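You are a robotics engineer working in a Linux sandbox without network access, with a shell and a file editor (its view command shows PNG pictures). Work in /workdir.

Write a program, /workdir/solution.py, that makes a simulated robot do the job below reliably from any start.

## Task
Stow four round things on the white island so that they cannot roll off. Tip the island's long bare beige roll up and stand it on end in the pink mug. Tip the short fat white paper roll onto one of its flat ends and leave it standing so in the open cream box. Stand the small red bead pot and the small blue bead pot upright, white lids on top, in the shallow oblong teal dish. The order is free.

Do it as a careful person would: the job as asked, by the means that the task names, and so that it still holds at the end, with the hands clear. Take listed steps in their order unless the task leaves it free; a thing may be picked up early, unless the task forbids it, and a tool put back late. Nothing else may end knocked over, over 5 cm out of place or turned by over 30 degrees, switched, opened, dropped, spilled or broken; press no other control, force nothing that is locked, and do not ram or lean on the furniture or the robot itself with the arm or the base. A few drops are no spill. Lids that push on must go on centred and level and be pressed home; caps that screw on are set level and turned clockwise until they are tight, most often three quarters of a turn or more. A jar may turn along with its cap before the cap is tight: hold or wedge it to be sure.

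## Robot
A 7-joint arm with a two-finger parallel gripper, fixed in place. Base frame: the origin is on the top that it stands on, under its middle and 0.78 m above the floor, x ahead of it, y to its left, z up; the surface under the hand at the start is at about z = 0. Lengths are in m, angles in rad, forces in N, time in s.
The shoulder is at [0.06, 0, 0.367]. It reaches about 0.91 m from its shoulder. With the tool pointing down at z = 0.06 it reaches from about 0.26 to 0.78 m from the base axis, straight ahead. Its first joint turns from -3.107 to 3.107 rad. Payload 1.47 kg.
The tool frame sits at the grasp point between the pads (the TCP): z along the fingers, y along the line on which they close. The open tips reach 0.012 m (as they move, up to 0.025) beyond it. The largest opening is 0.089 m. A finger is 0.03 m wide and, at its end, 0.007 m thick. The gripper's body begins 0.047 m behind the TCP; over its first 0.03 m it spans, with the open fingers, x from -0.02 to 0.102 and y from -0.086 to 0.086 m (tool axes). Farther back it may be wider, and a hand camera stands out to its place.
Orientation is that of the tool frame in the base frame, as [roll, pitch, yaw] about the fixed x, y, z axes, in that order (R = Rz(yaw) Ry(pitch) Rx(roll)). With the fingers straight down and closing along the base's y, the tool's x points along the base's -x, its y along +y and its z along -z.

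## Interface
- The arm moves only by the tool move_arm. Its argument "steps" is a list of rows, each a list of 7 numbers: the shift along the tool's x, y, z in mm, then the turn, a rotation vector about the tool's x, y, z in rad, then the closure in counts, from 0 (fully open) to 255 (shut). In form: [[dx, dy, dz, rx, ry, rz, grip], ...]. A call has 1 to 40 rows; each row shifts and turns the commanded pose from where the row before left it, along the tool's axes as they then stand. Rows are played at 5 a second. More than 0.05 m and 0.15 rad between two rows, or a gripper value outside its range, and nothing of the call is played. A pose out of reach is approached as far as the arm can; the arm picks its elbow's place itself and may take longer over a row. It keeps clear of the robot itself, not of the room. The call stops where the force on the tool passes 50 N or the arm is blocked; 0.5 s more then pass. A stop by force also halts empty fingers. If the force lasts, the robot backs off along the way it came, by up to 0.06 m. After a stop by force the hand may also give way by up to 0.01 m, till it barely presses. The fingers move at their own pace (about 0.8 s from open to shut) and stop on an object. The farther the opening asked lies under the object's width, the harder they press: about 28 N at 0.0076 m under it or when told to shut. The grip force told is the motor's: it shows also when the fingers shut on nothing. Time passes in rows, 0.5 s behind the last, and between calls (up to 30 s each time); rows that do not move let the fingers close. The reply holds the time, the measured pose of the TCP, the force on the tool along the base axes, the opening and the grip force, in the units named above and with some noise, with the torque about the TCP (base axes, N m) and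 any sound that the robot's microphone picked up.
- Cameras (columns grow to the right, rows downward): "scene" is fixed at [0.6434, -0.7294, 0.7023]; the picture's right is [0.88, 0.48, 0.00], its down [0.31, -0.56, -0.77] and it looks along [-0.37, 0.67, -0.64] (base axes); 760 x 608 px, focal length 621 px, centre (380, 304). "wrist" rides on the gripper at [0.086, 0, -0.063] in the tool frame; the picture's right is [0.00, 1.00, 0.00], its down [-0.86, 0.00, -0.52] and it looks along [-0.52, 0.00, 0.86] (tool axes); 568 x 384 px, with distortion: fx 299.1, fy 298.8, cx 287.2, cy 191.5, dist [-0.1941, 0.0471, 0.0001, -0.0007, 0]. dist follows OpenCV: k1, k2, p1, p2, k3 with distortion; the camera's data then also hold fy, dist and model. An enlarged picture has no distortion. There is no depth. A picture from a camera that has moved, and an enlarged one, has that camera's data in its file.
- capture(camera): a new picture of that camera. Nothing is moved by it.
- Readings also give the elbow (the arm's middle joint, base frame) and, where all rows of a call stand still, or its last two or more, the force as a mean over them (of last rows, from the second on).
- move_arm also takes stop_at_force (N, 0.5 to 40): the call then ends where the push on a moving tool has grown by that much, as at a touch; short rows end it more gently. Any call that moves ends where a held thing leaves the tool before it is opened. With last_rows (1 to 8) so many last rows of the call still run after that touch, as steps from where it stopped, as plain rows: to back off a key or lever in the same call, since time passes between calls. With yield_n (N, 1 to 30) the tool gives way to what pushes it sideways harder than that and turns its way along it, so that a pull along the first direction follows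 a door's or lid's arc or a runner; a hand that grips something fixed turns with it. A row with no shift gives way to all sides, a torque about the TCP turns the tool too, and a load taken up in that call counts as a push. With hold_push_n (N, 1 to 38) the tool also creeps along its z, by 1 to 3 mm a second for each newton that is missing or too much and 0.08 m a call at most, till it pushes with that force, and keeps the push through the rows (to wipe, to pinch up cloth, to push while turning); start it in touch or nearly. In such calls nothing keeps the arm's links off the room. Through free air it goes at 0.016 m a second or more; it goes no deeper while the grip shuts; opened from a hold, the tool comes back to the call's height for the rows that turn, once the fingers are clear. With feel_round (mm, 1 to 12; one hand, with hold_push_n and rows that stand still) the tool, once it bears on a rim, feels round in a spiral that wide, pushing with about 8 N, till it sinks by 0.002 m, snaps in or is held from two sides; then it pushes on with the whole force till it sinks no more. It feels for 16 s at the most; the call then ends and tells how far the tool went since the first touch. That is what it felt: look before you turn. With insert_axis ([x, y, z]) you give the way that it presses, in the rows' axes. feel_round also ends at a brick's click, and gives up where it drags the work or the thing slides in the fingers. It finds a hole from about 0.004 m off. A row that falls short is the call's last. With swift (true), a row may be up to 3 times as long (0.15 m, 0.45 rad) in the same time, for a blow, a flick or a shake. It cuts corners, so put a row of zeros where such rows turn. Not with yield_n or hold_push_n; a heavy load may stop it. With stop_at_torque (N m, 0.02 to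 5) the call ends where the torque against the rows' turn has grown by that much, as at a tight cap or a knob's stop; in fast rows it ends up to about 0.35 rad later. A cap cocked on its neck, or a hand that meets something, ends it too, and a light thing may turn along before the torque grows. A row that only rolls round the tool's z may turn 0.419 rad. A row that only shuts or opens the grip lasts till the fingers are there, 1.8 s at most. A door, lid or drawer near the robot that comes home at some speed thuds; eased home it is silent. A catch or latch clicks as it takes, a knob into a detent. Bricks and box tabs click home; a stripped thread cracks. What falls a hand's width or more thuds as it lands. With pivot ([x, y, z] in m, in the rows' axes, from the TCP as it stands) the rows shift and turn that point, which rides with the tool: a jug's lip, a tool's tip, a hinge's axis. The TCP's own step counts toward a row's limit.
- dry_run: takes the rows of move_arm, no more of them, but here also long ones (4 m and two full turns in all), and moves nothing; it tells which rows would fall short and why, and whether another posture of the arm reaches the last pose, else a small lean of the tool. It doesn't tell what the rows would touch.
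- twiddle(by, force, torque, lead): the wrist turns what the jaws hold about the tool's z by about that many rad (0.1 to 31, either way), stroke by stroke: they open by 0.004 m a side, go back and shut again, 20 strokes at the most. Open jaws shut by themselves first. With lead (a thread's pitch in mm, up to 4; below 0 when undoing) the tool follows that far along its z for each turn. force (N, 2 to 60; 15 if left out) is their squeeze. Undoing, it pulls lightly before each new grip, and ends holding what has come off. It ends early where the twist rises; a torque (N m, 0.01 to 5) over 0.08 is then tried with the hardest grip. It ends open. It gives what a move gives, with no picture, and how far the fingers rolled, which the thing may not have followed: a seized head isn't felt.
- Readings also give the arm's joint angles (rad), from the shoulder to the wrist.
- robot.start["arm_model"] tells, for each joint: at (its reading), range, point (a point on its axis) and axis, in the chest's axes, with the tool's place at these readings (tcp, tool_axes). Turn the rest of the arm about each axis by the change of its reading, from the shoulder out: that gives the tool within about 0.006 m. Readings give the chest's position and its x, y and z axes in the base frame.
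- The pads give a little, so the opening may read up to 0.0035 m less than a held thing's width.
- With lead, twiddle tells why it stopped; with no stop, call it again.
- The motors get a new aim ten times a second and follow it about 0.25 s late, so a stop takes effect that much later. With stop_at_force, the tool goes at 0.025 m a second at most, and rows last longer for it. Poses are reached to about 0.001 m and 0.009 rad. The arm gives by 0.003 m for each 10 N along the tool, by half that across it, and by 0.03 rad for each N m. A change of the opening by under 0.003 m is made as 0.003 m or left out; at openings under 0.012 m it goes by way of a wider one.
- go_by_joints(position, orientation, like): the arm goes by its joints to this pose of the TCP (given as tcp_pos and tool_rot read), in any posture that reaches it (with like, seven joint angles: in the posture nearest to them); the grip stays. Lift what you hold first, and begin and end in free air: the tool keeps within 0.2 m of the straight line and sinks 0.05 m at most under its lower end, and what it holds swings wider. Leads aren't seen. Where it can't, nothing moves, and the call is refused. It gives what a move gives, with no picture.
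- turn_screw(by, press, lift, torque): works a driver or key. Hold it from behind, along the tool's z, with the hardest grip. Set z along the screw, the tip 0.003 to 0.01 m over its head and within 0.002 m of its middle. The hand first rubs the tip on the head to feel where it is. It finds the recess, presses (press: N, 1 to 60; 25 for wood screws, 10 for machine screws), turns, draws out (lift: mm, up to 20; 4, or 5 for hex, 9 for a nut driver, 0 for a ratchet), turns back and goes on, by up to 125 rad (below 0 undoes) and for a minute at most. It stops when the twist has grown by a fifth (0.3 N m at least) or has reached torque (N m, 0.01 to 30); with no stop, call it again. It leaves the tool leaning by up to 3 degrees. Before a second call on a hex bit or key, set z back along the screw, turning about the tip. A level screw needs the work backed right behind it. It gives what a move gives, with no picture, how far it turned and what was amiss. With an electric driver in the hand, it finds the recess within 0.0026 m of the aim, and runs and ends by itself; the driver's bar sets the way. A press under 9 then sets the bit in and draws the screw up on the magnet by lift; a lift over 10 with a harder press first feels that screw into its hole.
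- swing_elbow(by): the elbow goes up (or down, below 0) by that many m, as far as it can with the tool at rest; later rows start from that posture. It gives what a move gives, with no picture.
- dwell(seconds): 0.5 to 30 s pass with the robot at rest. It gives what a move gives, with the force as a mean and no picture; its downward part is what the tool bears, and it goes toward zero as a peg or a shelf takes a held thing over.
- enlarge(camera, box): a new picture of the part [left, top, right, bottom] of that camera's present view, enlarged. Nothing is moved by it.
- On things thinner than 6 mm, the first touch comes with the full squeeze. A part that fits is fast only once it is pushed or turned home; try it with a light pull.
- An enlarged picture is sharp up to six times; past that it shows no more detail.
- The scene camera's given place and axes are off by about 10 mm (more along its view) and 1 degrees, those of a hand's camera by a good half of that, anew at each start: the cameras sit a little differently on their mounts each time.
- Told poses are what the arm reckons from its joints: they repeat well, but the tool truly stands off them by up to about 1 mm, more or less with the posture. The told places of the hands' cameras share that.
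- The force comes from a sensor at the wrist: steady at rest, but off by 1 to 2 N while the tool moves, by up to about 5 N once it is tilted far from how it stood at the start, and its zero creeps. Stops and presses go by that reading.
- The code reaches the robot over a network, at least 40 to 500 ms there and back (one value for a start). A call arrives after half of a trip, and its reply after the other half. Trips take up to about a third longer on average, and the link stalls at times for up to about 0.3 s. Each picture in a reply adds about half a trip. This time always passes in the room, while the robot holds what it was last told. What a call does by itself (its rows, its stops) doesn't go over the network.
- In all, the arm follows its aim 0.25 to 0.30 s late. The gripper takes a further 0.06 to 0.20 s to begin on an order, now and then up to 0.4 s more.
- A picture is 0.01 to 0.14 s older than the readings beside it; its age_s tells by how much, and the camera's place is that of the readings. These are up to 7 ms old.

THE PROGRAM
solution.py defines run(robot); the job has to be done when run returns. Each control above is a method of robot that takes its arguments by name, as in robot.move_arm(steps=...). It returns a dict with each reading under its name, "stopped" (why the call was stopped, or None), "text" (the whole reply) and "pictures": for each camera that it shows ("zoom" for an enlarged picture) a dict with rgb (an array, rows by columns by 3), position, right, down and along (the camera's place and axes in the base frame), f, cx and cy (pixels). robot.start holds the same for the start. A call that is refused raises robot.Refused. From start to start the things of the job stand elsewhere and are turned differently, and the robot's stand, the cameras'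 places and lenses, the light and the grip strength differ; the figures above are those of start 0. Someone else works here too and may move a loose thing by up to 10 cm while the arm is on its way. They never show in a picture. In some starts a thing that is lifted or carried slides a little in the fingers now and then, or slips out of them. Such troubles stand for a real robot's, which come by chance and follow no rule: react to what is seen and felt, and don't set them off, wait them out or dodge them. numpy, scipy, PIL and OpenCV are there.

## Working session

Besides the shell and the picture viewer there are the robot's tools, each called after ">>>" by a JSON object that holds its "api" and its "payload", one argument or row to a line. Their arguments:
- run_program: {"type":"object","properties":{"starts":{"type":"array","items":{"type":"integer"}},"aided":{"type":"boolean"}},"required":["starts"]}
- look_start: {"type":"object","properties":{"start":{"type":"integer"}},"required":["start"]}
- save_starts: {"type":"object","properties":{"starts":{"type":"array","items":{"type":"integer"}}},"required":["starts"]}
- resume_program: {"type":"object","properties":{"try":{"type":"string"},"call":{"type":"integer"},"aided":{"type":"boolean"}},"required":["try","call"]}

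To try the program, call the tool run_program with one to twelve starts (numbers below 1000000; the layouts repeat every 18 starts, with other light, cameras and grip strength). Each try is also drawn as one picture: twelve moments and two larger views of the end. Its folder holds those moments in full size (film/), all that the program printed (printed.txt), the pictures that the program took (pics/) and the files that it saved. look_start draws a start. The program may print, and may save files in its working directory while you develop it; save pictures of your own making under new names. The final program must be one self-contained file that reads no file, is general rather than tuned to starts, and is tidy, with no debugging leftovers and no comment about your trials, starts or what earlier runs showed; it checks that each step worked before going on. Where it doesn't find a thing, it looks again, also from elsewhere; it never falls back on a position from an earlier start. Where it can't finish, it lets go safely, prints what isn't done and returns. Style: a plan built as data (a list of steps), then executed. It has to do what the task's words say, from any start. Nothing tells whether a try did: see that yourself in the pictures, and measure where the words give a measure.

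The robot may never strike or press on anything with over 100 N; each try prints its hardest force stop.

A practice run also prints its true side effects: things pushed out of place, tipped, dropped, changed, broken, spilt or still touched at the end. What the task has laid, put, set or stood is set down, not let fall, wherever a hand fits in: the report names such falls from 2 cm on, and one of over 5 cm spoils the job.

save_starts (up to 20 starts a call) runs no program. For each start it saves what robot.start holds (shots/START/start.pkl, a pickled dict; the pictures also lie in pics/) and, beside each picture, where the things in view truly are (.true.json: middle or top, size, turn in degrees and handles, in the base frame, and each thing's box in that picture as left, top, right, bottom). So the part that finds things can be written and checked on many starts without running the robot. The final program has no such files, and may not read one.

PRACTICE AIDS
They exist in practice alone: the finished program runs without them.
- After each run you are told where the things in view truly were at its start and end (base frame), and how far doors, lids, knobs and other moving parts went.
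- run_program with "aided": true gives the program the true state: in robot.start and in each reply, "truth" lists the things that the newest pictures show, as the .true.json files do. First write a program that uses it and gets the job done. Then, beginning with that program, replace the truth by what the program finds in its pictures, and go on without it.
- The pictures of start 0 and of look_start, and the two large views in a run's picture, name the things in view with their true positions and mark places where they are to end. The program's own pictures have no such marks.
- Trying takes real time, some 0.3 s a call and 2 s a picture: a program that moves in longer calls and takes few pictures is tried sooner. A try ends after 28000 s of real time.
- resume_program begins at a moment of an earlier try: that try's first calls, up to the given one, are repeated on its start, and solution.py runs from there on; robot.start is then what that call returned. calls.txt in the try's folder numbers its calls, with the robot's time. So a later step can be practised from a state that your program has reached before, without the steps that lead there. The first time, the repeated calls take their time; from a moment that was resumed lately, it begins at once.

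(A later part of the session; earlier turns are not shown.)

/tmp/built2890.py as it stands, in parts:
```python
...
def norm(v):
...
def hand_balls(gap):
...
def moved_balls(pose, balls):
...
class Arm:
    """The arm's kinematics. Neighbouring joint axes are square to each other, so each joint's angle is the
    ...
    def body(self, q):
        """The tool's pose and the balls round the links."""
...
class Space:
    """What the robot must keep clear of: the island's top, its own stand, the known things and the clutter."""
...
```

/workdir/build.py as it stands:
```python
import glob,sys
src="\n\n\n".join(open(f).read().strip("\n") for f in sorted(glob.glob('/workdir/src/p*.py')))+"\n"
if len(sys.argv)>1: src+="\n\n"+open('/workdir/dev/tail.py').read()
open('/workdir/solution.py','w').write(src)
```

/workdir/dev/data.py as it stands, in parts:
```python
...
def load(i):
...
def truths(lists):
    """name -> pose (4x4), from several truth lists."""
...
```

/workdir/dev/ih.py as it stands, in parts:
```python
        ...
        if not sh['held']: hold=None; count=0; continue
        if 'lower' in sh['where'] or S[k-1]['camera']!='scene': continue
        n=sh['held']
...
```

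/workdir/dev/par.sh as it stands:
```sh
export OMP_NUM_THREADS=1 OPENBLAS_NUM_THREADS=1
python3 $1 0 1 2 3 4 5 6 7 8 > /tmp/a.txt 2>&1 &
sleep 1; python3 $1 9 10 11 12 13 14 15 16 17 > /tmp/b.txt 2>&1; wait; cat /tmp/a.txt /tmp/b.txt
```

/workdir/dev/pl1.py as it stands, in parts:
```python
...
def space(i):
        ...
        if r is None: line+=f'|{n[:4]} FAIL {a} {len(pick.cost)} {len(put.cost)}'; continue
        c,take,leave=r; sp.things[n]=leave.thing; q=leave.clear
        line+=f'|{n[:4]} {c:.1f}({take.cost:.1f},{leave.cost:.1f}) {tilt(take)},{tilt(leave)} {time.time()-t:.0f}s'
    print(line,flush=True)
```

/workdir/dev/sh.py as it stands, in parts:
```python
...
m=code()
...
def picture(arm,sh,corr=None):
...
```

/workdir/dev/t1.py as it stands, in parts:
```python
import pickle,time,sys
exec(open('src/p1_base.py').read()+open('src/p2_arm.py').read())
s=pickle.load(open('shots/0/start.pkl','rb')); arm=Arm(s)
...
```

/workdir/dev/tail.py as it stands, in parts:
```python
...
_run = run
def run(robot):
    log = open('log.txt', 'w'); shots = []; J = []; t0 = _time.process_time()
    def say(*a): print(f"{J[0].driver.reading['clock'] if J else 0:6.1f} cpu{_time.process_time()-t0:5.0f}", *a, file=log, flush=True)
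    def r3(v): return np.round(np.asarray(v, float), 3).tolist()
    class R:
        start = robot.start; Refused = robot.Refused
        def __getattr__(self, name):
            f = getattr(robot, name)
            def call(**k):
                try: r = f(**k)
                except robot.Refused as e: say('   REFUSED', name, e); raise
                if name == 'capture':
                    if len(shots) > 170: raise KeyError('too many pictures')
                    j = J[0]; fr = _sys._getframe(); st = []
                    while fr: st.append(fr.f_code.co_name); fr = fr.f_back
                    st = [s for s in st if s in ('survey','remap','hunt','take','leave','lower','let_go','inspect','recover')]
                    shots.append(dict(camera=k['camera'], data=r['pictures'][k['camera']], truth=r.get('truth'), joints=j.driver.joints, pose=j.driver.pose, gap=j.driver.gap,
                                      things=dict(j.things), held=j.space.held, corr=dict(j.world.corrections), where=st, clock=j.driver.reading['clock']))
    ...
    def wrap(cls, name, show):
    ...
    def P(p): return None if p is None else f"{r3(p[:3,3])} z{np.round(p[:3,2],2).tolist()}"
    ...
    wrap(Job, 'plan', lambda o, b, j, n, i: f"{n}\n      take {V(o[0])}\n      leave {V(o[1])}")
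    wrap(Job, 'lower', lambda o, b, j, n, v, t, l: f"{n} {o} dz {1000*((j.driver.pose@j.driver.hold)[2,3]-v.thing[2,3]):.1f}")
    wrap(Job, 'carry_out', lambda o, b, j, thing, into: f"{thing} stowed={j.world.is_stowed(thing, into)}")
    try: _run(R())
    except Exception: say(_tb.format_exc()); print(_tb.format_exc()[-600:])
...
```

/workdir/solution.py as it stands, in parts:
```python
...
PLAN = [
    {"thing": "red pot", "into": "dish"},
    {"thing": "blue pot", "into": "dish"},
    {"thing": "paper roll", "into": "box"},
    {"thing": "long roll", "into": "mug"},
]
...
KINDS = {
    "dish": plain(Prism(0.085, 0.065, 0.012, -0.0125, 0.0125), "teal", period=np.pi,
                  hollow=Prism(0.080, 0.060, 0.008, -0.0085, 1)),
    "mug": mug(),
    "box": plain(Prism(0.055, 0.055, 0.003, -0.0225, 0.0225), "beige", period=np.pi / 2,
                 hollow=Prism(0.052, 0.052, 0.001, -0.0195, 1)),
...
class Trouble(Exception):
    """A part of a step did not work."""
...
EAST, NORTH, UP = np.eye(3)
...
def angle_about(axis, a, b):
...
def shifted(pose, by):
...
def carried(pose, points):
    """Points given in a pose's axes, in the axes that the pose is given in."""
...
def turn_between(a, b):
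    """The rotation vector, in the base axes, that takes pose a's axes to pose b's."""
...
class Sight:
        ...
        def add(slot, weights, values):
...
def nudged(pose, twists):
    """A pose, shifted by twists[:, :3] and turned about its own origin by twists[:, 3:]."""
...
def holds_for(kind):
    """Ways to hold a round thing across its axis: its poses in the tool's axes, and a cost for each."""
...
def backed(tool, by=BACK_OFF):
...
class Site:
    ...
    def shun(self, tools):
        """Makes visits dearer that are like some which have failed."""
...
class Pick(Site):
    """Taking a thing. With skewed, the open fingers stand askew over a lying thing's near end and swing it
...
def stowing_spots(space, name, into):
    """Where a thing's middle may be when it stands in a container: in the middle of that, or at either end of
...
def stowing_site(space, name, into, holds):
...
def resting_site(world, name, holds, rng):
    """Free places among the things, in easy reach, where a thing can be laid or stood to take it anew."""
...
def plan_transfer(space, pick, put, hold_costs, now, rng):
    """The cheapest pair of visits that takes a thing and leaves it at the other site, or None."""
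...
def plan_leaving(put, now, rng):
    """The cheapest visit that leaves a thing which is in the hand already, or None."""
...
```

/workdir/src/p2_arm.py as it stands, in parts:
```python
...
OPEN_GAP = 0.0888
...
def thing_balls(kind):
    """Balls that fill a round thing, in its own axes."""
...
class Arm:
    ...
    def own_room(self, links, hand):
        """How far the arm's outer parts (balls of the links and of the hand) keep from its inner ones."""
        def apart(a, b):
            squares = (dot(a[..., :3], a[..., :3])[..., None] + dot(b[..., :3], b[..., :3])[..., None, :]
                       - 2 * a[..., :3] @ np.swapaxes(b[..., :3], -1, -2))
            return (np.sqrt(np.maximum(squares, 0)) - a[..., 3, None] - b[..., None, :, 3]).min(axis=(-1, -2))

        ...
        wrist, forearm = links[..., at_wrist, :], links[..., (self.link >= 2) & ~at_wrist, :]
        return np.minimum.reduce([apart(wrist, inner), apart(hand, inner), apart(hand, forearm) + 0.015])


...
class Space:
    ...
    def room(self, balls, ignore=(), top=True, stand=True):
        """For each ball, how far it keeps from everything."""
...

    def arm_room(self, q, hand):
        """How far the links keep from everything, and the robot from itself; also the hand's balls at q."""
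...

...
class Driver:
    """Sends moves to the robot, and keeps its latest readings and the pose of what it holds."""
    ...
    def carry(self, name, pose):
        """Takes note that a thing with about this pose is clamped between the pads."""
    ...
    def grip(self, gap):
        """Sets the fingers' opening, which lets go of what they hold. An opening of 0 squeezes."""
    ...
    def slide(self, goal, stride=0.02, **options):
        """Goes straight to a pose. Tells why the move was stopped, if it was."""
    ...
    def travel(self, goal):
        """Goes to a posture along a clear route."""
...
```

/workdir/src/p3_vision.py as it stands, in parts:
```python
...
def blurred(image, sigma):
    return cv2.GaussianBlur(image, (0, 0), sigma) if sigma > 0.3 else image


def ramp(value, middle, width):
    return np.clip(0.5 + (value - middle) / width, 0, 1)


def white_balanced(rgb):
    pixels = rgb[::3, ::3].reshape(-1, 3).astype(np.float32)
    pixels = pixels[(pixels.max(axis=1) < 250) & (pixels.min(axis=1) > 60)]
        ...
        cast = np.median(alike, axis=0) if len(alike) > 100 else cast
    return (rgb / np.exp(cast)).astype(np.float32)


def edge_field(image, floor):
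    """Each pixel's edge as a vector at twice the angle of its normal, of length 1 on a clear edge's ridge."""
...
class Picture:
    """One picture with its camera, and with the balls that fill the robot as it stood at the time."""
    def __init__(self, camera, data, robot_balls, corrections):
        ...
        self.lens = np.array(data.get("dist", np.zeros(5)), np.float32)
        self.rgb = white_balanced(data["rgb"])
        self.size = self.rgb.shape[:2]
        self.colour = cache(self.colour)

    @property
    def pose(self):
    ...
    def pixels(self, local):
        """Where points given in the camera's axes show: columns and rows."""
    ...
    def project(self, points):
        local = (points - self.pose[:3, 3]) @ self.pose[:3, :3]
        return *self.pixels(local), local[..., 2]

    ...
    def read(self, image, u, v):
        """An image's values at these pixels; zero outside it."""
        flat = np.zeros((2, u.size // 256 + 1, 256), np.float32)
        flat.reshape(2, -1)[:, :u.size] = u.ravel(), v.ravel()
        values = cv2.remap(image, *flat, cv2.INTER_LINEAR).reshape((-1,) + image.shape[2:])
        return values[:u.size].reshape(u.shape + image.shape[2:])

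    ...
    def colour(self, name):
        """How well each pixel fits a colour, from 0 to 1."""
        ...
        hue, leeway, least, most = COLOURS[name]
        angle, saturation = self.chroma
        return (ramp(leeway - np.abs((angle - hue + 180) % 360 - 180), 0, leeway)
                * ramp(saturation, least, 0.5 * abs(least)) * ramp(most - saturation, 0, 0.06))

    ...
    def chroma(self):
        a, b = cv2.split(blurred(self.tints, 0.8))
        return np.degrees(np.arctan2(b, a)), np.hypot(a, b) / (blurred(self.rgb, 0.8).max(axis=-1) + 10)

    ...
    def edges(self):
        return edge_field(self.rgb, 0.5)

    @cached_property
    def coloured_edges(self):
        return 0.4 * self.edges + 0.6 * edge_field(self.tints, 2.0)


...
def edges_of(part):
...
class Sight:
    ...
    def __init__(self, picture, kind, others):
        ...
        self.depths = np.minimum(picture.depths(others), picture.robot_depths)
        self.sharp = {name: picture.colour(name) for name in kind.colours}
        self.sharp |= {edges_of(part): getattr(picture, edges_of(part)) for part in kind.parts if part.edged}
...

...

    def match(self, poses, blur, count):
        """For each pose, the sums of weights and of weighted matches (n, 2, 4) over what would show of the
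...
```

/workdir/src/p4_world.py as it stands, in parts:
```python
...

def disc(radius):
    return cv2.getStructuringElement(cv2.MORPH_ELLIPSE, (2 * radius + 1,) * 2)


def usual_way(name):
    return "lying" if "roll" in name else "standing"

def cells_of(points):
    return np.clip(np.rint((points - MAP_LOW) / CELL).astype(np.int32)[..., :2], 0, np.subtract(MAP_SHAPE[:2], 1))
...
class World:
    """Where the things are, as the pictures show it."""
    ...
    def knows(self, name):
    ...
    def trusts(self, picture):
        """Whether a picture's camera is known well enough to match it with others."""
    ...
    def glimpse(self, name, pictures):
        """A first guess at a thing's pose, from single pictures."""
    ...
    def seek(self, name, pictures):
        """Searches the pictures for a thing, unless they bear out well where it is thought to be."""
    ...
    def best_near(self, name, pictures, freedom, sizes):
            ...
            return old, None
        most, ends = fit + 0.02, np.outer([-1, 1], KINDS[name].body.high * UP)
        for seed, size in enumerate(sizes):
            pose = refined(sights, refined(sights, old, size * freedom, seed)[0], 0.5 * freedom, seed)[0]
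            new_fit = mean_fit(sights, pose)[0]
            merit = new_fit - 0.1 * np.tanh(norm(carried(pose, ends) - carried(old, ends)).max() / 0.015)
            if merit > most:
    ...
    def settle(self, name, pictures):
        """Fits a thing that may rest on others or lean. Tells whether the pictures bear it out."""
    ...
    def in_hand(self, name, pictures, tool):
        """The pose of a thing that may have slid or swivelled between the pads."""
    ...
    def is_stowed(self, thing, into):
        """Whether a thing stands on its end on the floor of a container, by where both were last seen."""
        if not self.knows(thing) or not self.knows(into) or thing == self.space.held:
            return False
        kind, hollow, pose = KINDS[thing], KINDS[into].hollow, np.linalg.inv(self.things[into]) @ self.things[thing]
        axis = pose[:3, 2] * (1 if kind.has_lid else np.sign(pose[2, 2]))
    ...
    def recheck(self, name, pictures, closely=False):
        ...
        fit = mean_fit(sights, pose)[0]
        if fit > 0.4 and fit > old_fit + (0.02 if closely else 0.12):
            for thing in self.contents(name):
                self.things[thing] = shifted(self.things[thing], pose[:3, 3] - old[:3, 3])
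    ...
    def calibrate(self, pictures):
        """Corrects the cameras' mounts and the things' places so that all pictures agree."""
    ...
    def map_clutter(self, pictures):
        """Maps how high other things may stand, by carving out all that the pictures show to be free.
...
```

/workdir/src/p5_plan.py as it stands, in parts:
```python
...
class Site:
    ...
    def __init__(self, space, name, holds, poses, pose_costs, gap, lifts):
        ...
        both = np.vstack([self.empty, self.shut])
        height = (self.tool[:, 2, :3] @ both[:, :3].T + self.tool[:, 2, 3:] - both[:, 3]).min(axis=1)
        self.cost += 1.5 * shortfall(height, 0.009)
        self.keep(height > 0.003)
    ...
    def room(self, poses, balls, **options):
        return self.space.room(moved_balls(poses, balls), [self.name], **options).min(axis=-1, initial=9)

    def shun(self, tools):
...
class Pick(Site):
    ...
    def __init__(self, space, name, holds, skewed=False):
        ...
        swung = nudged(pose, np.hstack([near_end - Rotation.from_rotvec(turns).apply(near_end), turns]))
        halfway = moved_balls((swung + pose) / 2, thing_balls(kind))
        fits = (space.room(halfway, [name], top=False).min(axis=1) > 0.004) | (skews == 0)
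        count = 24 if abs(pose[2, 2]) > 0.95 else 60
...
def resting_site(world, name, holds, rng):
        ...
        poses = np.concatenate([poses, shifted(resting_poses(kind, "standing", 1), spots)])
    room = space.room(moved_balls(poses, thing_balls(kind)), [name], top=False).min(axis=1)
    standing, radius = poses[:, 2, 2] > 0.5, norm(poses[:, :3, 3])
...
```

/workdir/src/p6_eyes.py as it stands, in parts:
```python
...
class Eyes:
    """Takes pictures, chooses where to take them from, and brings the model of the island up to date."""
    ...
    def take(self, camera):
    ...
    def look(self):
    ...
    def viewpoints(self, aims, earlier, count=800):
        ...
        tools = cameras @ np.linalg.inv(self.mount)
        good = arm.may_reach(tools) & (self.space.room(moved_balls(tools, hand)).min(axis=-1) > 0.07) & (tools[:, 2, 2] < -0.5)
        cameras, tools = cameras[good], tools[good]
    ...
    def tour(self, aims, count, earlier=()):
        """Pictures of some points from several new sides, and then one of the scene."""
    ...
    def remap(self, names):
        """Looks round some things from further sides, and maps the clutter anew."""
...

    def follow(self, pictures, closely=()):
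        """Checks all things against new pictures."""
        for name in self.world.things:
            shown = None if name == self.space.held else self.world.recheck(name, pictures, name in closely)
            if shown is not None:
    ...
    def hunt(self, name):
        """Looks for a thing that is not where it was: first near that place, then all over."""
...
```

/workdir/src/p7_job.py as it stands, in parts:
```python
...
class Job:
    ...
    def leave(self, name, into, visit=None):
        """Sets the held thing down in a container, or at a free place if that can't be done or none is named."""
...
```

```bash
cd /workdir && python3 - <<'EOF'
p='src/p3_vision.py'; s=open(p).read()
s=s.replace('''def white_balanced(rgb):
    pixels''','''def white_balance(rgb):
    """The gains that take the colour cast out of a picture."""
    pixels''')
s=s.replace("    return (rgb / np.exp(cast)).astype(np.float32)","    return np.exp(-cast).astype(np.float32)")
s=s.replace('''        self.rgb = white_balanced(data["rgb"])
        self.size = self.rgb.shape[:2]
        self.colour = cache(self.colour)

''','''        self.raw, self.gains, self.size = data["rgb"], white_balance(data["rgb"]), data["rgb"].shape[:2]

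    @property
    def rgb(self):
        return self.raw * self.gains

''')
s=s.replace('''        local = (points - self.pose[:3, 3]) @ self.pose[:3, :3]
''','''        pose = self.pose.astype(points.dtype)
        local = (points - pose[:3, 3]) @ pose[:3, :3]
''')
s=s.replace('''        """An image's values at these pixels; zero outside it."""
        flat = np.zeros((2, u.size // 256 + 1, 256), np.float32)
        flat.reshape(2, -1)[:, :u.size] = u.ravel(), v.ravel()
        values = cv2.remap(image, *flat, cv2.INTER_LINEAR)''','''        """The values at these pixels of an image of this picture's size or of a halved one; zero outside it."""
        flat = np.zeros((2, u.size // 256 + 1, 256), np.float32)
        flat.reshape(2, -1)[:, :u.size] = u.ravel(), v.ravel()
        values = cv2.remap(image, *(flat / round(self.size[0] / len(image))), cv2.INTER_LINEAR)''')
s=s.replace("        angle, saturation = self.chroma\n","        angle, saturation = np.float32(self.chroma)\n")
s=s.replace("        return np.degrees(np.arctan2(b, a)), np.hypot(a, b) / (blurred(self.rgb, 0.8).max(axis=-1) + 10)","        return np.float16([np.degrees(np.arctan2(b, a)), np.hypot(a, b) / (np.maximum.reduce(cv2.split(blurred(self.rgb, 0.8))) + 10)])")
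s=s.replace("        return edge_field(self.rgb, 0.5)\n","        return np.float16(edge_field(self.rgb, 0.5))\n")
s=s.replace("        return 0.4 * self.edges + 0.6 * edge_field(self.tints, 2.0)","        return np.float16(0.4 * np.float32(self.edges) + 0.6 * edge_field(self.tints, 2.0))")
a=s.index("        self.sharp = {name"); b=s.index("    def match(self")
s=s[:a]+'''        maps = {name: picture.colour(name) for name in kind.colours}
        maps |= {edges_of(part): np.float32(getattr(picture, edges_of(part))) for part in kind.parts if part.edged}
        odd = np.maximum(maps[kind.parts[0].side], 0.5 * (1 - picture.colour("grey")))
        maps["surroundings"] = np.where(self.depths < 9, 0.9, 1 - odd)
        self.levels = [maps]

    def blurred_maps(self, sigma):
        """The maps to match with, halved till they are blurred by about so many pixels."""
        level = int(np.clip(round(np.log2(sigma / 0.7 + 1e-3)), 0, 5))
        while len(self.levels) <= level:
            maps, gain = self.levels[-1], min(1.1 + 0.3 * len(self.levels), 2)
            self.levels.append({name: cv2.pyrDown(cv2.dilate(image, disc(1)) if name == "dark" else image)
                                * (gain if "edges" in name else 1) for name, image in maps.items()})
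        return self.levels[level]

'''+s[b:]
s=s.replace('''def ramp(''','''def disc(radius):
    return cv2.getStructuringElement(cv2.MORPH_ELLIPSE, (2 * radius + 1,) * 2)


def ramp(''')
s=s.replace("    return cv2.GaussianBlur(image, (0, 0), sigma) if sigma > 0.3 else image","    return cv2.GaussianBlur(image, (0, 0), sigma)")
open(p,'w').write(s)
p='src/p4_world.py'; s=open(p).read()
s=s.replace('''def disc(radius):
    return cv2.getStructuringElement(cv2.MORPH_ELLIPSE, (2 * radius + 1,) * 2)


''','')
open(p,'w').write(s)
EOF
sh dev/par.sh dev/st1.py | head -6
cat > dev/sv.py <<'EOF'
"""offline survey on the recorded tours: errors, cpu and memory"""
import sys,resource; sys.path.insert(0,'/workdir/dev')
from sh import *
cv2.setNumThreads(1)
def survey(i):
    s,out=load(i); arm=m.Arm(s); w=m.World(m.Space(arm)); P=[]
    for c,p,q,t in out:
        tool,links=arm.body(np.array(q)); P.append(m.Picture(c,p,np.vstack([links,m.moved_balls(tool,m.hand_balls(m.OPEN_GAP))]),w.corrections))
    T=truths([o[3] for o in out])[0]; t=time.process_time(); line=f'{i:2d} '
    g={n:w.glimpse(n,P[:2]) for n in m.KINDS if n!='paper roll'}
    line+='gl '+''.join('-' if p is None else '+' if m.norm((p-T[n])[:2,3])<0.12 else 'X' for n,p in g.items())+' '
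    for album in (P[:7],P):
        for names in (m.LARGE_THINGS,m.SMALL_THINGS):
            for n in names: w.seek(n,[p for p in album if w.trusts(p)])
            w.calibrate(album)
        line+=' '.join(f"{1000*m.norm((w.things[n]-T[n])[:2,3]):3.0f}" if n in w.things else ' --' for n in m.KINDS)+f' ({time.process_time()-t:.0f}s) |'
    w.map_clutter(P)
    print(line,f'{time.process_time()-t:.0f}s',resource.getrusage(0).ru_maxrss//1024,'MB',flush=True)
    return w,P,T
if __name__=='__main__':
    for i in map(int,sys.argv[1:]): survey(i)
EOF
OMP_NUM_THREADS=1 python3 -m cProfile -s tottime dev/sv.py 0 | head -32 | cut -c1-150
```

```text
 0|dish .78 .61 e.42 o.98 s1.00|mug .75 .57 e.47 o.94 s.95|box .81 .72 e.43 o1.00 s1.00|red  .68 .54 e.39 o.92 s.95|blue .71 .44 e.41 o.93 s.95|long .86 .67 e.51 o.98 s1.00|pape .63 .31 e.41 o.99 s.01
 1|dish .81 .67 e.45 o.99 s.99|mug .64 .37 e.43 o.92 s.86|box .78 .72 e.40 o1.00 s.99|red  .71 .62 e.42 o.94 s.93|blue .67 .36 e.41 o.84 s.96|long .85 .64 e.52 o.99 s.99|pape .62 .39 e.40 o.96 s.09
 2|dish .83 .69 e.47 o.99 s1.00|mug .73 .47 e.45 o.94 s.93|box .80 .72 e.43 o1.00 s.99|red  .65 .49 e.37 o.88 s.94|blue .64 .34 e.37 o.89 s.94|long .84 .62 e.51 o.98 s.99|pape .72 .36 e.46 o.99 s.02
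 3|dish .86 .72 e.49 o1.00 s.99|mug .74 .58 e.49 o.93 s.91|box .82 .77 e.44 o1.00 s.99|red  .70 .55 e.44 o.91 s.92|blue .69 .57 e.40 o.91 s.94|long .79 .62 e.53 o.95 s.92|pape .73 .44 e.46 o1.00 s.00
 4|dish .81 .66 e.44 o.99 s1.00|mug .75 .62 e.49 o.98 s.89|box .83 .80 e.45 o1.00 s.99|red  .70 .61 e.40 o.89 s.96|blue .71 .51 e.41 o.92 s.96|long .83 .79 e.50 o.98 s.97|pape .69 .41 e.45 o.98 s.06
 5|dish .81 .73 e.44 o.98 s1.00|mug .69 .60 e.51 o.95 s.83|box .81 .75 e.42 o1.00 s1.00|red  .67 .49 e.43 o.89 s.90|blue .72 .55 e.44 o.90 s.96|long .81 .70 e.54 o.97 s.93|pape .73 .57 e.46 o.99 s.05
 0 gl ++++++   0   1   2   1   1   1   1 (30s) |  1   1   1   1   0   1   0 (49s) | 53s 690 MB
         16178198 function calls (16157842 primitive calls) in 54.036 seconds

   Ordered by: internal time

   ncalls  tottime  percall  cumtime  percall filename:lineno(function)
     1851    5.870    0.003    8.136    0.004 built2752.py:751(colour)
     7787    4.143    0.001   32.305    0.004 built2752.py:807(match)
   219639    3.620    0.000    3.620    0.000 {built-in method numpy._core._multiarray_umath.c_einsum}
   187732    3.110    0.000    3.110    0.000 built2752.py:696(pixels)
    68848    3.014    0.000    3.139    0.000 built2752.py:187(carried)
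   173733    2.999    0.000    2.999    0.000 {remap}
   259086    2.436    0.000    2.436    0.000 {method 'reduce' of 'numpy.ufunc' objects}
    36854    2.142    0.000    5.469    0.000 built2752.py:827(add_edge)
    31528    2.089    0.000   11.035    0.000 built2752.py:836(add_face)
  2894499    1.989    0.000    1.989    0.000 {circle}
      629    1.930    0.003   13.112    0.021 built2752.py:789(__init__)
   173733    1.454    0.000    4.986    0.000 built2752.py:728(read)
      725    0.989    0.001    3.402    0.005 built2752.py:735(depths)
    84328    0.834    0.000    1.138    0.000 numeric.py:1219(roll)
    31619    0.795    0.000    1.974    0.000 built2752.py:151(unit)
        1    0.760    0.760    4.274    4.274 built2752.py:1175(map_clutter)
    38756    0.748    0.000    1.106    0.000 _function_base_impl.py:994(gradient)
    68382    0.731    0.000    7.738    0.000 built2752.py:818(located)
   111563    0.688    0.000    1.927    0.000 built2752.py:704(project)
       28    0.583    0.021    0.583    0.021 built2752.py:38(distance)
     5151    0.569    0.000    0.769    0.000 built2752.py:638(ramp)
    95540    0.529    0.000    0.746    0.000 _stride_tricks_impl.py:340(_broadcast_to)
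        6    0.459    0.077    0.459    0.077 {built-in method scipy.ndimage._nd_image.euclidean_feature_transform}
   105236    0.429    0.000    1.889    0.000 built2752.py:823(add)
      273    0.408    0.001    0.408    0.001 built2752.py:688(rgb)
   211839    0.354    0.000    4.121    0.000 built2752.py:143(dot)
```

```bash
cd /workdir && python3 - <<'EOF'
p='src/p5_plan.py'; s=open(p).read()
s=s.replace('''        return self.space.room(moved_balls(poses, balls), [self.name], **options).min(axis=-1, initial=9)
''','''        return self.space.least_room(poses, balls, ignore=[self.name], **options)
''')
s=s.replace("fits = (space.room(halfway, [name], top=False).min(axis=1) > 0.004) | (skews == 0)","fits = (space.least_room((swung + pose) / 2, thing_balls(kind), ignore=[name], top=False) > 0.004) | (skews == 0)")
s=s.replace("        halfway = moved_balls((swung + pose) / 2, thing_balls(kind))\n","")
s=s.replace("room = space.room(moved_balls(poses, thing_balls(kind)), [name], top=False).min(axis=1)","room = space.least_room(poses, thing_balls(kind), ignore=[name], top=False)")
s=s.replace('''        height = (self.tool[:, 2, :3] @ both[:, :3].T + self.tool[:, 2, 3:] - both[:, 3]).min(axis=1)
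''','''        height = (np.float32(self.tool[:, 2]) @ np.float32(np.vstack([both[:, :3].T, np.ones(len(both))])) - np.float32(both[:, 3])).min(axis=1)
''')
open(p,'w').write(s)
p='src/p2_arm.py'; s=open(p).read()
s=s.replace('''    def arm_room(self, q, hand):''','''    def least_room(self, poses, balls, **options):
        """For each of many poses, how far a body that fills these balls keeps from everything."""
        parts = np.array_split(poses, len(poses) // 1000 + 1)
        return np.concatenate([self.room(moved_balls(some, balls), **options).min(axis=-1) for some in parts])

    def arm_room(self, q, hand):''')
s=s.replace('''        def apart(a, b):
''','''        def apart(a, b):
            a, b = np.float32(a), np.float32(b)
''')
open(p,'w').write(s)
p='src/p6_eyes.py'; s=open(p).read()
s=s.replace("(self.space.room(moved_balls(tools, hand)).min(axis=-1) > 0.07)","(self.space.least_room(tools, hand) > 0.07)")
open(p,'w').write(s)
p='dev/pl1.py'; s=open(p).read()
s=s.replace("c,take,leave=r;","take,leave=r; c=take.cost+leave.cost;").replace("    print(line,flush=True)","    import resource; print(line,resource.getrusage(0).ru_maxrss//1024,flush=True)")
open(p,'w').write(s)
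EOF
sh dev/par.sh dev/sv.py; sh dev/par.sh dev/pl1.py
```

```text
 0 gl ++++++   0   1   2   1   1   1   1 (14s) |  1   1   1   1   0   1   0 (26s) | 29s 390 MB
 1 gl ++++++   1   2   2   1   1   1   1 (16s) |  1   2   2   2   2   1   2 (28s) | 31s 418 MB
 2 gl ++++++   1   2   1   1   1   1   1 (14s) |  2   1   1   1   0   1   1 (25s) | 28s 418 MB
 3 gl ++++++   3   1   1   0   1   1   1 (13s) |  0   1   1   1   2   1   1 (23s) | 26s 418 MB
 4 gl ++++++   5   4   3   3   4   2   3 (14s) |  3   4   3   2   3   2   3 (25s) | 28s 418 MB
 5 gl ++++++   4   3   3   2   1   2   1 (15s) |  3   4   2   2   1   2   1 (27s) | 30s 418 MB
 6 gl ++++++   3   2   2   2   4   1   1 (14s) |  2   1   2   1   3   1   1 (26s) | 29s 418 MB
 7 gl ++++++   1   2   1   0   1   1   1 (14s) |  1   3   1   1   0   0   1 (25s) | 28s 418 MB
 8 gl ++++++   1   2   1   1   2   1   1 (14s) |  2   2   1   1   2   2   1 (25s) | 28s 425 MB
 9 gl ++++++   0   2   1   1   2   2   0 (15s) |  1   1   1   0   1   1   0 (27s) | 30s 392 MB
10 gl ++++++   4   3   1   1   2   3   2 (15s) |  4   3   1   1   2   2   1 (26s) | 30s 411 MB
11 gl ++++++   1   2   0   1   2   2   1 (14s) |  1   1   0   0   3   2   1 (25s) | 28s 411 MB
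12 gl ++++++   1   2   1   1   1   1   1 (14s) |  1   1   1   0   1   1   1 (26s) | 29s 429 MB
13 gl ++++++   2   1   1   1   0   1   0 (13s) |  1   1   1   1   1   1   1 (24s) | 27s 429 MB
14 gl ++++++   1   1   2   2   1   1   1 (14s) |  1   1   2   2   1   1   1 (26s) | 29s 429 MB
15 gl ++++++   3   2   1   2   2   1   1 (13s) |  2   2   1   2   2   1   1 (24s) | 27s 429 MB
16 gl ++++++   1   1   0   2   2   2   1 (14s) |  1   1   1   1   1   1   1 (26s) | 29s 429 MB
17 gl ++++++   1   1   1   2   2   1   3 (14s) |  2   1   1   2   2   1   3 (26s) | 29s 429 MB
 0|red  0.8(0.3,0.4) 0,0 3s|blue 0.3(0.1,0.1) -30,-30 3s|pape 1.0(0.3,0.7) 32,-59 1s|long 0.5(0.4,0.1) 0,-90 2s 275
 1|red  0.6(0.3,0.3) -30,-30 2s|blue 0.2(0.2,0.1) -30,-30 3s|pape 0.8(0.4,0.4) 49,-40 1s|long 0.5(0.4,0.1) 11,-80 1s 277
 2|red  0.6(0.3,0.3) 0,0 3s|blue 0.2(0.1,0.1) 9,9 3s|pape 1.4(0.8,0.6) 60,-30 1s|long 0.6(0.4,0.2) 11,-80 2s 277
 3|red  0.7(0.2,0.4) -10,-10 3s|blue 0.3(0.1,0.1) -10,-10 3s|pape 0.8(0.1,0.6) -30,60 1s SKEW|long 2.3(2.2,0.1) -40,49 1s 277
 4|red  0.6(0.3,0.3) -30,-30 3s|blue 0.3(0.1,0.2) -20,-20 3s|pape 0.8(0.3,0.5) 41,-50 1s|long 0.6(0.3,0.3) 9,-80 1s 277
 5|red  0.6(0.2,0.3) -20,-20 2s|blue 0.3(0.1,0.2) -40,-40 2s|pape 0.8(0.1,0.7) -40,49 1s|long 0.9(0.8,0.1) 0,90 1s 277
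 6|red  0.4(0.2,0.2) -10,-10 2s|blue 0.2(0.1,0.0) -10,-10 2s|pape 0.9(0.2,0.6) 39,-50 1s|long 0.6(0.3,0.3) 20,-70 1s 277
 7|red  0.9(0.4,0.5) 20,20 2s|blue 0.3(0.1,0.1) 29,29 2s|pape 0.6(0.3,0.4) 70,-20 1s|long 0.8(0.6,0.2) -10,80 2s 277
 8|red  0.5(0.3,0.2) 9,9 3s|blue 0.2(0.1,0.1) 29,29 3s|pape 0.8(0.3,0.5) -40,49 1s|long 0.6(0.5,0.1) -19,70 2s 277
 9|red  0.4(0.3,0.2) -10,-10 2s|blue 0.2(0.1,0.1) -30,-30 2s|pape 1.1(0.4,0.7) 34,-59 1s|long 2.2(1.7,0.4) -18,-90 1s 273
10|red  0.5(0.2,0.2) -10,-10 3s|blue 0.2(0.1,0.1) -30,-30 3s|pape 0.9(0.3,0.6) 49,-40 2s|long 0.8(0.4,0.5) -19,70 1s 275
11|red  0.6(0.3,0.3) -20,-20 3s|blue 0.4(0.2,0.2) -40,-40 2s|pape 2.1(0.6,1.4) -26,70 1s SKEW|long 2.5(1.9,0.5) -40,49 1s 278
12|red  0.7(0.3,0.4) -30,-30 3s|blue 0.3(0.2,0.1) -20,-20 2s|pape 1.1(0.2,1.0) -19,70 1s|long 0.7(0.3,0.4) 20,-70 1s 278
13|red  0.8(0.4,0.4) -20,-20 3s|blue 0.3(0.1,0.2) -20,-20 3s|pape 1.0(0.4,0.6) 41,-50 2s|long 0.6(0.3,0.4) -19,70 1s 278
14|red  0.7(0.3,0.4) -30,-30 2s|blue 0.3(0.1,0.2) -30,-30 2s|pape 0.9(0.3,0.7) 30,-59 1s|long 0.5(0.4,0.2) 20,-70 1s 278
15|red  0.8(0.4,0.4) -50,-50 2s|blue 0.9(0.5,0.4) 39,39 1s|pape 1.0(0.2,0.7) 32,-59 1s|long 1.0(0.9,0.1) 20,-70 2s 278
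16|red  0.5(0.2,0.2) -30,-30 2s|blue 0.4(0.3,0.1) -20,-20 2s|pape 0.7(0.1,0.6) -26,70 1s|long 0.5(0.4,0.1) 0,90 2s 278
17|red  0.6(0.2,0.3) 29,29 2s|blue 0.2(0.1,0.1) 29,29 2s|pape 1.6(0.8,0.8) -30,70 1s|long 0.8(0.7,0.1) -19,70 1s 278
```

```bash
cd /workdir && grep -v " pic \|go_by\|find " runs/010_start7/log.txt | cut -c1-190 | head -48
```

```text
   0.0 cpu    2    move_arm 1 {} tcp [0.506, -0.022, 0.362] F [0.0, -0.2, -0.2] gap 0.0889   
  85.7 cpu  105 map_clutter dish [0.667, -0.237] fit 0.86 w11.4; box [0.516, 0.078] fit 0.85 w11.0; mug [0.297, 0.221] fit 0.77 w7.1; long roll [0.136, -0.181] fit 0.83 w6.3; red pot [0.373,
  85.7 cpu  107 plan red pot
      take cost 0.2 tcp [0.374, 0.103, 0.056] z[-0.26, 0.23, -0.94] hold [0.006, 0.0, 0.023] z[-0.34, 0.0, -0.94]
      leave cost 0.2 tcp [0.63, -0.257, 0.06] z[0.24, 0.24, -0.94] hold [0.006, 0.0, 0.023] z[-0.34, 0.0, -0.94]
  85.7 cpu  107    move_arm 1 {} tcp [0.651, -0.023, 0.4] F [-0.4, 0.1, 0.0] gap 0.064   
 119.9 cpu  108 recheck red pot True d[0, 1, 0] a0.0 fit 0.74 w1.9 -> fit 0.79 w1.9
 119.9 cpu  108 recheck paper roll True d[-1, 1, 0] a0.2 fit 0.39 w0.4 -> fit 0.57 w0.4
 119.9 cpu  108    move_arm 1 {} tcp [0.398, 0.082, 0.14] F [-0.2, 0.1, -0.2] gap 0.064   
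 123.8 cpu  108    move_arm 19 {'stop_at_force': 5} tcp [0.375, 0.103, 0.056] F [0.1, 0.1, -0.1] gap 0.064   
 128.7 cpu  108    move_arm 1 {} tcp [0.375, 0.103, 0.056] F [-0.2, -0.1, -0.5] gap 0.0   
 130.6 cpu  108    move_arm 1 {} tcp [0.376, 0.103, 0.057] F [-0.2, 0.0, -0.4] gap 0.0631   
 132.7 cpu  108    move_arm 18 {'stop_at_force': 8} tcp [0.398, 0.083, 0.142] F [-0.5, 0.1, -0.6] gap 0.0631   
 137.4 cpu  111 plan red pot
      take cost 0.5 tcp [0.375, 0.106, 0.047] z[-0.41, -0.29, -0.87] hold [0.005, 0.0, 0.014] z[-0.5, 0.0, -0.87]
      leave cost 0.2 tcp [0.629, -0.257, 0.051] z[0.43, 0.25, -0.87] hold [0.005, 0.0, 0.014] z[-0.5, 0.0, -0.87]
 137.4 cpu  111    move_arm 1 {} tcp [0.398, 0.083, 0.141] F [-0.4, 0.1, -0.5] gap 0.0631   
 143.8 cpu  111 recheck red pot True d[53, 46, 0] a0.0 fit 0.00 w1.2 -> fit 0.69 w1.3
 143.8 cpu  114 plan red pot
      take cost 0.3 tcp [0.426, 0.15, 0.056] z[0.01, 0.17, -0.98] hold [-0.003, 0.0, 0.024] z[0.17, 0.0, -0.98]
      leave cost 0.2 tcp [0.63, -0.256, 0.06] z[0.17, 0.04, -0.98] hold [-0.003, 0.0, 0.024] z[0.17, 0.0, -0.98]
 143.8 cpu  114    move_arm 1 {} tcp [0.413, 0.132, 0.125] F [0.0, 0.2, -0.3] gap 0.0631   
 156.0 cpu  115 recheck red pot True d[-1, -1, 0] a0.0 fit 0.68 w1.0 -> fit 0.72 w1.0
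 156.0 cpu  115 recheck paper roll True d[2, -3, 0] a1.9 fit 0.26 w0.6 -> fit 0.50 w0.6
 156.0 cpu  115    move_arm 1 {} tcp [0.425, 0.134, 0.144] F [-0.2, 0.0, -0.5] gap 0.0631   
 159.9 cpu  115    move_arm 18 {'stop_at_force': 5} tcp [0.426, 0.15, 0.055] F [-0.2, -0.1, 0.1] gap 0.0631   
 164.6 cpu  115    move_arm 1 {} tcp [0.426, 0.15, 0.056] F [-0.2, -0.2, 0.3] gap 0.0356   
 166.8 cpu  115    move_arm 2 {} tcp [0.425, 0.149, 0.071] F [-0.3, -0.1, -0.9] gap 0.0356   
 168.3 cpu  115    move_arm 2 {} tcp [0.426, 0.15, 0.086] F [-0.1, -0.1, -0.8] gap 0.0356   
 169.7 cpu  115    move_arm 7 {} tcp [0.426, 0.149, 0.137] F [-0.4, -0.2, -0.7] gap 0.0356   
 172.2 cpu  116 best_near red pot d[0, -1, -1] a0.3 fit 0.53 w0.4 -> 0.6177243022090769 [0.426, 0.149, 0.113] z[-0.0, 0.0, 1.0]
 179.1 cpu  117 best_near red pot d[0, 0, 0] a0.0 fit 0.67 w0.4 -> 0.6668645046023696 [0.629, -0.255, 0.092] z[0.0, 0.0, 1.0]
 179.1 cpu  117 recheck dish True d[0, 0, 0] a0.0 fit 0.82 w1.2 -> fit 0.85 w1.2
 179.1 cpu  118 recheck paper roll True d[-1, 2, 0] a1.6 fit 0.39 w1.0 -> fit 0.56 w1.0
 179.1 cpu  118    move_arm 1 {} tcp [0.632, -0.256, 0.116] F [-0.3, -0.3, -0.3] gap 0.0356   
 183.9 cpu  118    move_arm 9 {'stop_at_force': 4} tcp [0.631, -0.255, 0.072] F [-0.2, -0.2, -0.9] gap 0.0356   
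 186.8 cpu  118    move_arm 37 {'stop_at_force': 3} tcp [0.632, -0.255, 0.061] F [-0.1, -0.4, 0.3] gap 0.0356 stopped in row 13: FORCE  
 190.4 cpu  118 lower red pot True dz 0.6
 190.4 cpu  118    move_arm 1 {} tcp [0.632, -0.255, 0.061] F [0.1, -0.2, 0.3] gap 0.0539   
 192.1 cpu  118    move_arm 18 {'stop_at_force': 8} tcp [0.615, -0.259, 0.149] F [0.1, -0.5, 0.3] gap 0.0539   
 196.8 cpu  118 best_near red pot d[0, 1, 2] a0.9 fit 0.74 w1.2 -> 0.8105702072610527 [0.631, -0.255, 0.038] z[-0.01, 0.02, 1.0]
 196.8 cpu  118 carry_out red pot stowed=True
 196.8 cpu  121 plan blue pot
      take cost 0.1 tcp [0.484, -0.189, 0.048] z[0.21, 0.27, -0.94] hold [-0.004, 0.0, 0.015] z[0.34, 0.0, -0.94]
      leave cost 0.2 tcp [0.7, -0.22, 0.052] z[0.3, 0.17, -0.94] hold [-0.004, 0.0, 0.015] z[0.34, 0.0, -0.94]
 196.8 cpu  121    move_arm 1 {} tcp [0.615, -0.259, 0.149] F [-0.1, -0.3, 0.1] gap 0.0631   
 205.1 cpu  121 recheck blue pot True d[0, 0, 0] a0.0 fit 0.71 w1.2 -> fit 0.71 w1.2
 205.1 cpu  121    move_arm 1 {} tcp [0.466, -0.213, 0.132] F [-0.1, -0.5, 0.3] gap 0.0631   
```

```bash
cd /workdir && python3 - <<'EOF'
p='src/p4_world.py'; s=open(p).read()
s=s.replace('''        if fit > 0.4 and fit > old_fit + (0.02 if closely else 0.12):
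''','''        if fit > 0.4 and (fit > old_fit + 0.02 if closely else fit > old_fit + 0.12 and apart(kind, old, pose) > 0.008):
''')
s=s.replace('''        most, ends = fit + 0.02, np.outer([-1, 1], KINDS[name].body.high * UP)
''','''        most = fit + 0.02
''')
s=s.replace("np.tanh(norm(carried(pose, ends) - carried(old, ends)).max() / 0.015)","np.tanh(apart(KINDS[name], old, pose) / 0.015)")
s=s.replace('''def cells_of(''','''def apart(kind, a, b):
    """How far a thing's ends or corners move from one pose to another."""
    tilt = norm(np.cross(a[:3, 2], b[:3, 2]))
    turn = 0 if kind.handle or not kind.period else abs(np.sin(angle_about(UP, a[:3, 0], b[:3, 0]) * np.pi / kind.period))
    return norm((a - b)[:3, 3]) + kind.reach * (tilt + turn * kind.period / np.pi)


def cells_of(''')
s=s.replace('''        if not self.knows(thing) or not self.knows(into) or thing == self.space.held:
            return False
''','''        return self.knows(thing) and self.knows(into) and thing != self.space.held and self.stands_in(thing, into)

    def stands_in(self, thing, into):
''')
open(p,'w').write(s)
p='src/p2_arm.py'; s=open(p).read()
s=s.replace("def apart(a, b)","def between(a, b)").replace("apart(wrist, inner), apart(hand, inner), apart(hand, forearm)","between(wrist, inner), between(hand, inner), between(hand, forearm)")
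open(p,'w').write(s)
EOF
cat > src/p7_job.py <<'EOF'
# ---------------------------------------------------------------------------------------------- doing the job

ATTEMPTS, ROUNDS = 6, 3


def brought_along(tool, old, new):
    """A tool's pose, moved as a round thing has moved from one pose to another."""
    turn = np.cross(old[:3, 2], new[:3, 2]) * np.sign(old[:3, 2] @ new[:3, 2])
    same = nudged(old, np.hstack([new[:3, 3] - old[:3, 3], turn])[None])[0]
    return same @ np.linalg.inv(old) @ tool


class Job:
    """Carries out the steps of the plan."""

    def __init__(self, robot):
        self.space = Space(Arm(robot.start))
        self.world, self.driver = World(self.space), Driver(robot, self.space)
        self.eyes, self.things, self.rng = Eyes(self.driver, self.world), self.space.things, self.driver.rng
        self.mishaps, self.failed = (Trouble, robot.Refused), []

    @property
    def undone(self):
        return [step for step in PLAN if not self.world.is_stowed(**step)]

    def carry_out(self, thing, into):
        for _ in range(ATTEMPTS):
            try:
                self.locate(thing, into)
                if self.world.is_stowed(thing, into):
                    return
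                take, leave = self.plan(thing, into)
                self.take(thing, take)
                self.leave(thing, into, leave)
            except self.mishaps as mishap:
                print(f"{thing}: {mishap}")
                self.recover(thing)

    def locate(self, *names):
        for name in names:
            if not self.world.knows(name):
                self.eyes.hunt(name)

    def plan(self, name, into):
        """The visits that take a thing and stow it; or else a visit that takes it so that it can be set down elsewhere."""
        holds, costs = holds_for(KINDS[name])
        for direct in (True, True, False):
            for skewed in (False, True) if abs(self.things[name][2, 2]) < 0.3 and KINDS[name].reach > 0.1 else (False,):
                pick = Pick(self.space, name, holds, skewed).shun(self.failed)
                put = self.site(name, into if direct else None, holds)
                visits = plan_transfer(self.space, pick, put, costs, self.driver.joints, self.rng)
                if visits:
                    return visits if direct else (visits[0], None)
            if direct:
                self.eyes.remap([name, into])
                self.locate(name, into)
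        raise Trouble("the hand finds no way to take it")

    def site(self, name, into, holds):
        put = stowing_site(self.space, name, into, holds) if into else resting_site(self.world, name, holds, self.rng)
        return put.shun(self.failed)

    def still_serves(self, name, visit, tool):
        """Whether a visit can be made as planned with the tool at a slightly different pose."""
        near = norm((tool - visit.tool)[:3, 3]) < 0.015 and norm(turn_between(tool, visit.tool)) < 0.1
        way_in = backed(tool, np.array([[0], [0.03]]))
        return near and self.space.least_room(way_in, hand_balls(visit.gap), ignore=[name]).min() > 0.001

    def take(self, name, visit):
        """Goes to a thing, looks at it from near by and once more between the fingers, grips it and lifts it."""
        driver, kind, planned = self.driver, KINDS[name], self.things[name]
        driver.grip(visit.gap)
        driver.travel(visit.clear)
        self.eyes.follow(self.eyes.look(), closely=name)
        seen = self.things[name]
        tool = brought_along(visit.tool, planned, seen)
        if not (self.world.knows(name) and self.still_serves(name, visit, tool)):
            raise Trouble("it is not where it was")
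        driver.slide(backed(tool))
        if driver.slide(tool, 0.005, stop_at_force=5):
            self.withdraw(visit, "the hand has met something on its way in")
        self.eyes.follow(self.eyes.look())
        if apart(kind, seen, self.things[name]) > 0.012:
            self.withdraw(visit, "it is not between the fingers")
        driver.grip(0)
        if not -0.006 < driver.gap - 2 * kind.body.corner < 0.004:
            self.withdraw(visit, "the fingers have not closed on it")
        self.world.doubted.discard(name)
        driver.carry(name, tool @ visit.hold)
        for shift in visit.lift:
            driver.slide(shifted(tool, shift), 0.008)

    def withdraw(self, visit, why):
        self.failed.append(visit.tool)
        self.back_off(visit.gap)
        self.eyes.follow(self.eyes.look())
        raise Trouble(why)

    def back_off(self, gap):
        self.driver.grip(gap)
        self.driver.slide(backed(self.driver.pose), 0.005, stop_at_force=8)

    def look_loaded(self, closely=None):
        """Sees how the held thing sits in the fingers, and where the others are."""
        pictures, name = self.eyes.look(), self.space.held
        self.driver.carry(name, self.world.in_hand(name, pictures, self.driver.pose))
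        self.eyes.follow(pictures, closely)

    def aim(self, name, into, visit):
        """The tool's pose that brings the thing, as it is held now, to the spot that is nearest to the planned one."""
        shifts = stowing_spots(self.space, name, into)[0] - visit.thing[:3, 3] if into else np.zeros((1, 3))
        return shifted(visit.thing, min(shifts, key=norm)) @ np.linalg.inv(self.driver.hold)

    def leave(self, name, into, visit=None):
        """Sets the held thing down in a container; or at a free place, if none is named or it can't be reached."""
        driver = self.driver
        self.look_loaded()
        for attempt in range(ATTEMPTS):
            self.locate(into or name)
            if visit is None or not self.still_serves(name, visit, self.aim(name, into, visit)):
                visit = plan_leaving(self.site(name, into, driver.hold[None]), driver.joints, self.rng)
            if visit is None:
                into = None
                continue
            driver.travel(visit.raised)
            self.look_loaded(closely=into)
            tool = self.aim(name, into, visit)
            if not (self.world.knows(into or name) and self.still_serves(name, visit, tool)):
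                continue
            driver.slide(shifted(tool, visit.lift[-1]), 0.008)
            if self.lower(tool) and self.rests(name, into, visit, 0.012 + 0.005 * attempt):
                self.back_off(visit.gap)
                pictures = self.eyes.look()
                self.world.settle(name, pictures)
                self.eyes.follow(pictures)
                return
            self.failed.append(visit.tool)
            driver.slide(shifted(driver.pose, (tool[2, 3] + visit.lift[-1, 2] - driver.pose[2, 3]) * UP), 0.008)
        raise Trouble("the hand finds no way to set it down")

    def lower(self, tool):
        """Goes down to about this pose, and tells whether the held thing has touched down."""
        return (self.driver.slide(shifted(tool, 0.012 * UP), 0.005, stop_at_force=4)
                or self.driver.slide(shifted(tool, -0.025 * UP), 0.001, stop_at_force=3))

    def rests(self, name, into, visit, leeway):
        """Whether the held thing has touched down at about the planned height, and is seen to stand as it should."""
        if self.things[name][2, 3] - visit.thing[2, 3] > max(leeway, 0.2 * visit.lift[-1, 2]):
            return False
        self.look_loaded()
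        self.things[name][2, 3] = visit.thing[2, 3]
        return not into or self.world.stands_in(name, into)

    def recover(self, name):
        """Gets the hand empty after a mishap."""
        try:
            if self.space.held:
                self.leave(name, None)
        except self.mishaps as mishap:
            print(f"{name}: {mishap}")
        if self.driver.closure == 255 and not self.space.held:
            self.world.doubted.add(name)
            self.things[name] = shifted(self.things[name], (KINDS[name].body.corner - self.things[name][2, 3]) * UP)
            self.driver.grip(OPEN_GAP)

    def inspect(self):
        """Looks at everything from above, with the hand clear."""
        self.eyes.follow(self.eyes.tour(self.world.places, 2))


def run(robot):
    job = Job(robot)
    try:
        job.eyes.survey()
        for _ in range(ROUNDS):
            for step in job.undone:
                job.carry_out(**step)
            job.inspect()
            if not job.undone:
                break
    except job.mishaps as mishap:
        print(f"stopped: {mishap}")
    for step in job.undone:
        print(f"not done: the {step['thing']} does not stand in the {step['into']}")
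EOF
sed -i 's/def follow(self, pictures, closely=()):/def follow(self, pictures, closely=None):/; s/name in closely)/name == closely)/' src/p6_eyes.py
python3 - <<'EOF'
p='/workdir/dev/tail.py'; s=open(p).read()
a=s.index("    wrap(Job, 'lower'"); b=s.index("    wrap(Job, 'carry_out'")
s=s[:a]+'''    wrap(Job, 'rests', lambda o, b, j, n, i, v, l: f"{n} {o} dz {1000*(b[n][2,3]-v.thing[2,3]):.1f}")
'''+s[b:]
s=s.replace("'lower','let_go'","'rests','withdraw'")
s=s.replace("    try: _run(R())","    global print\n    _p = print\n    def print(*a, **k):\n        _p(*a, **k)\n        if not k: _p('PRINT', *a, file=log, flush=True)\n    try: _run(R())")
s=s.replace("    global print\n    _p = print\n","    import builtins; _p = builtins.print\n").replace("def run(robot):\n","def run(robot):\n    global print\n")
open(p,'w').write(s)
EOF
sed -i "s/'lower' in sh\['where'\]/'rests' in sh['where']/" dev/ih.py
python3 build.py dev; python3 -c "
import ast;ast.parse(open('/workdir/solution.py').read())"; rm runs/009_start0/pics/*
```

```text
(no output)
```

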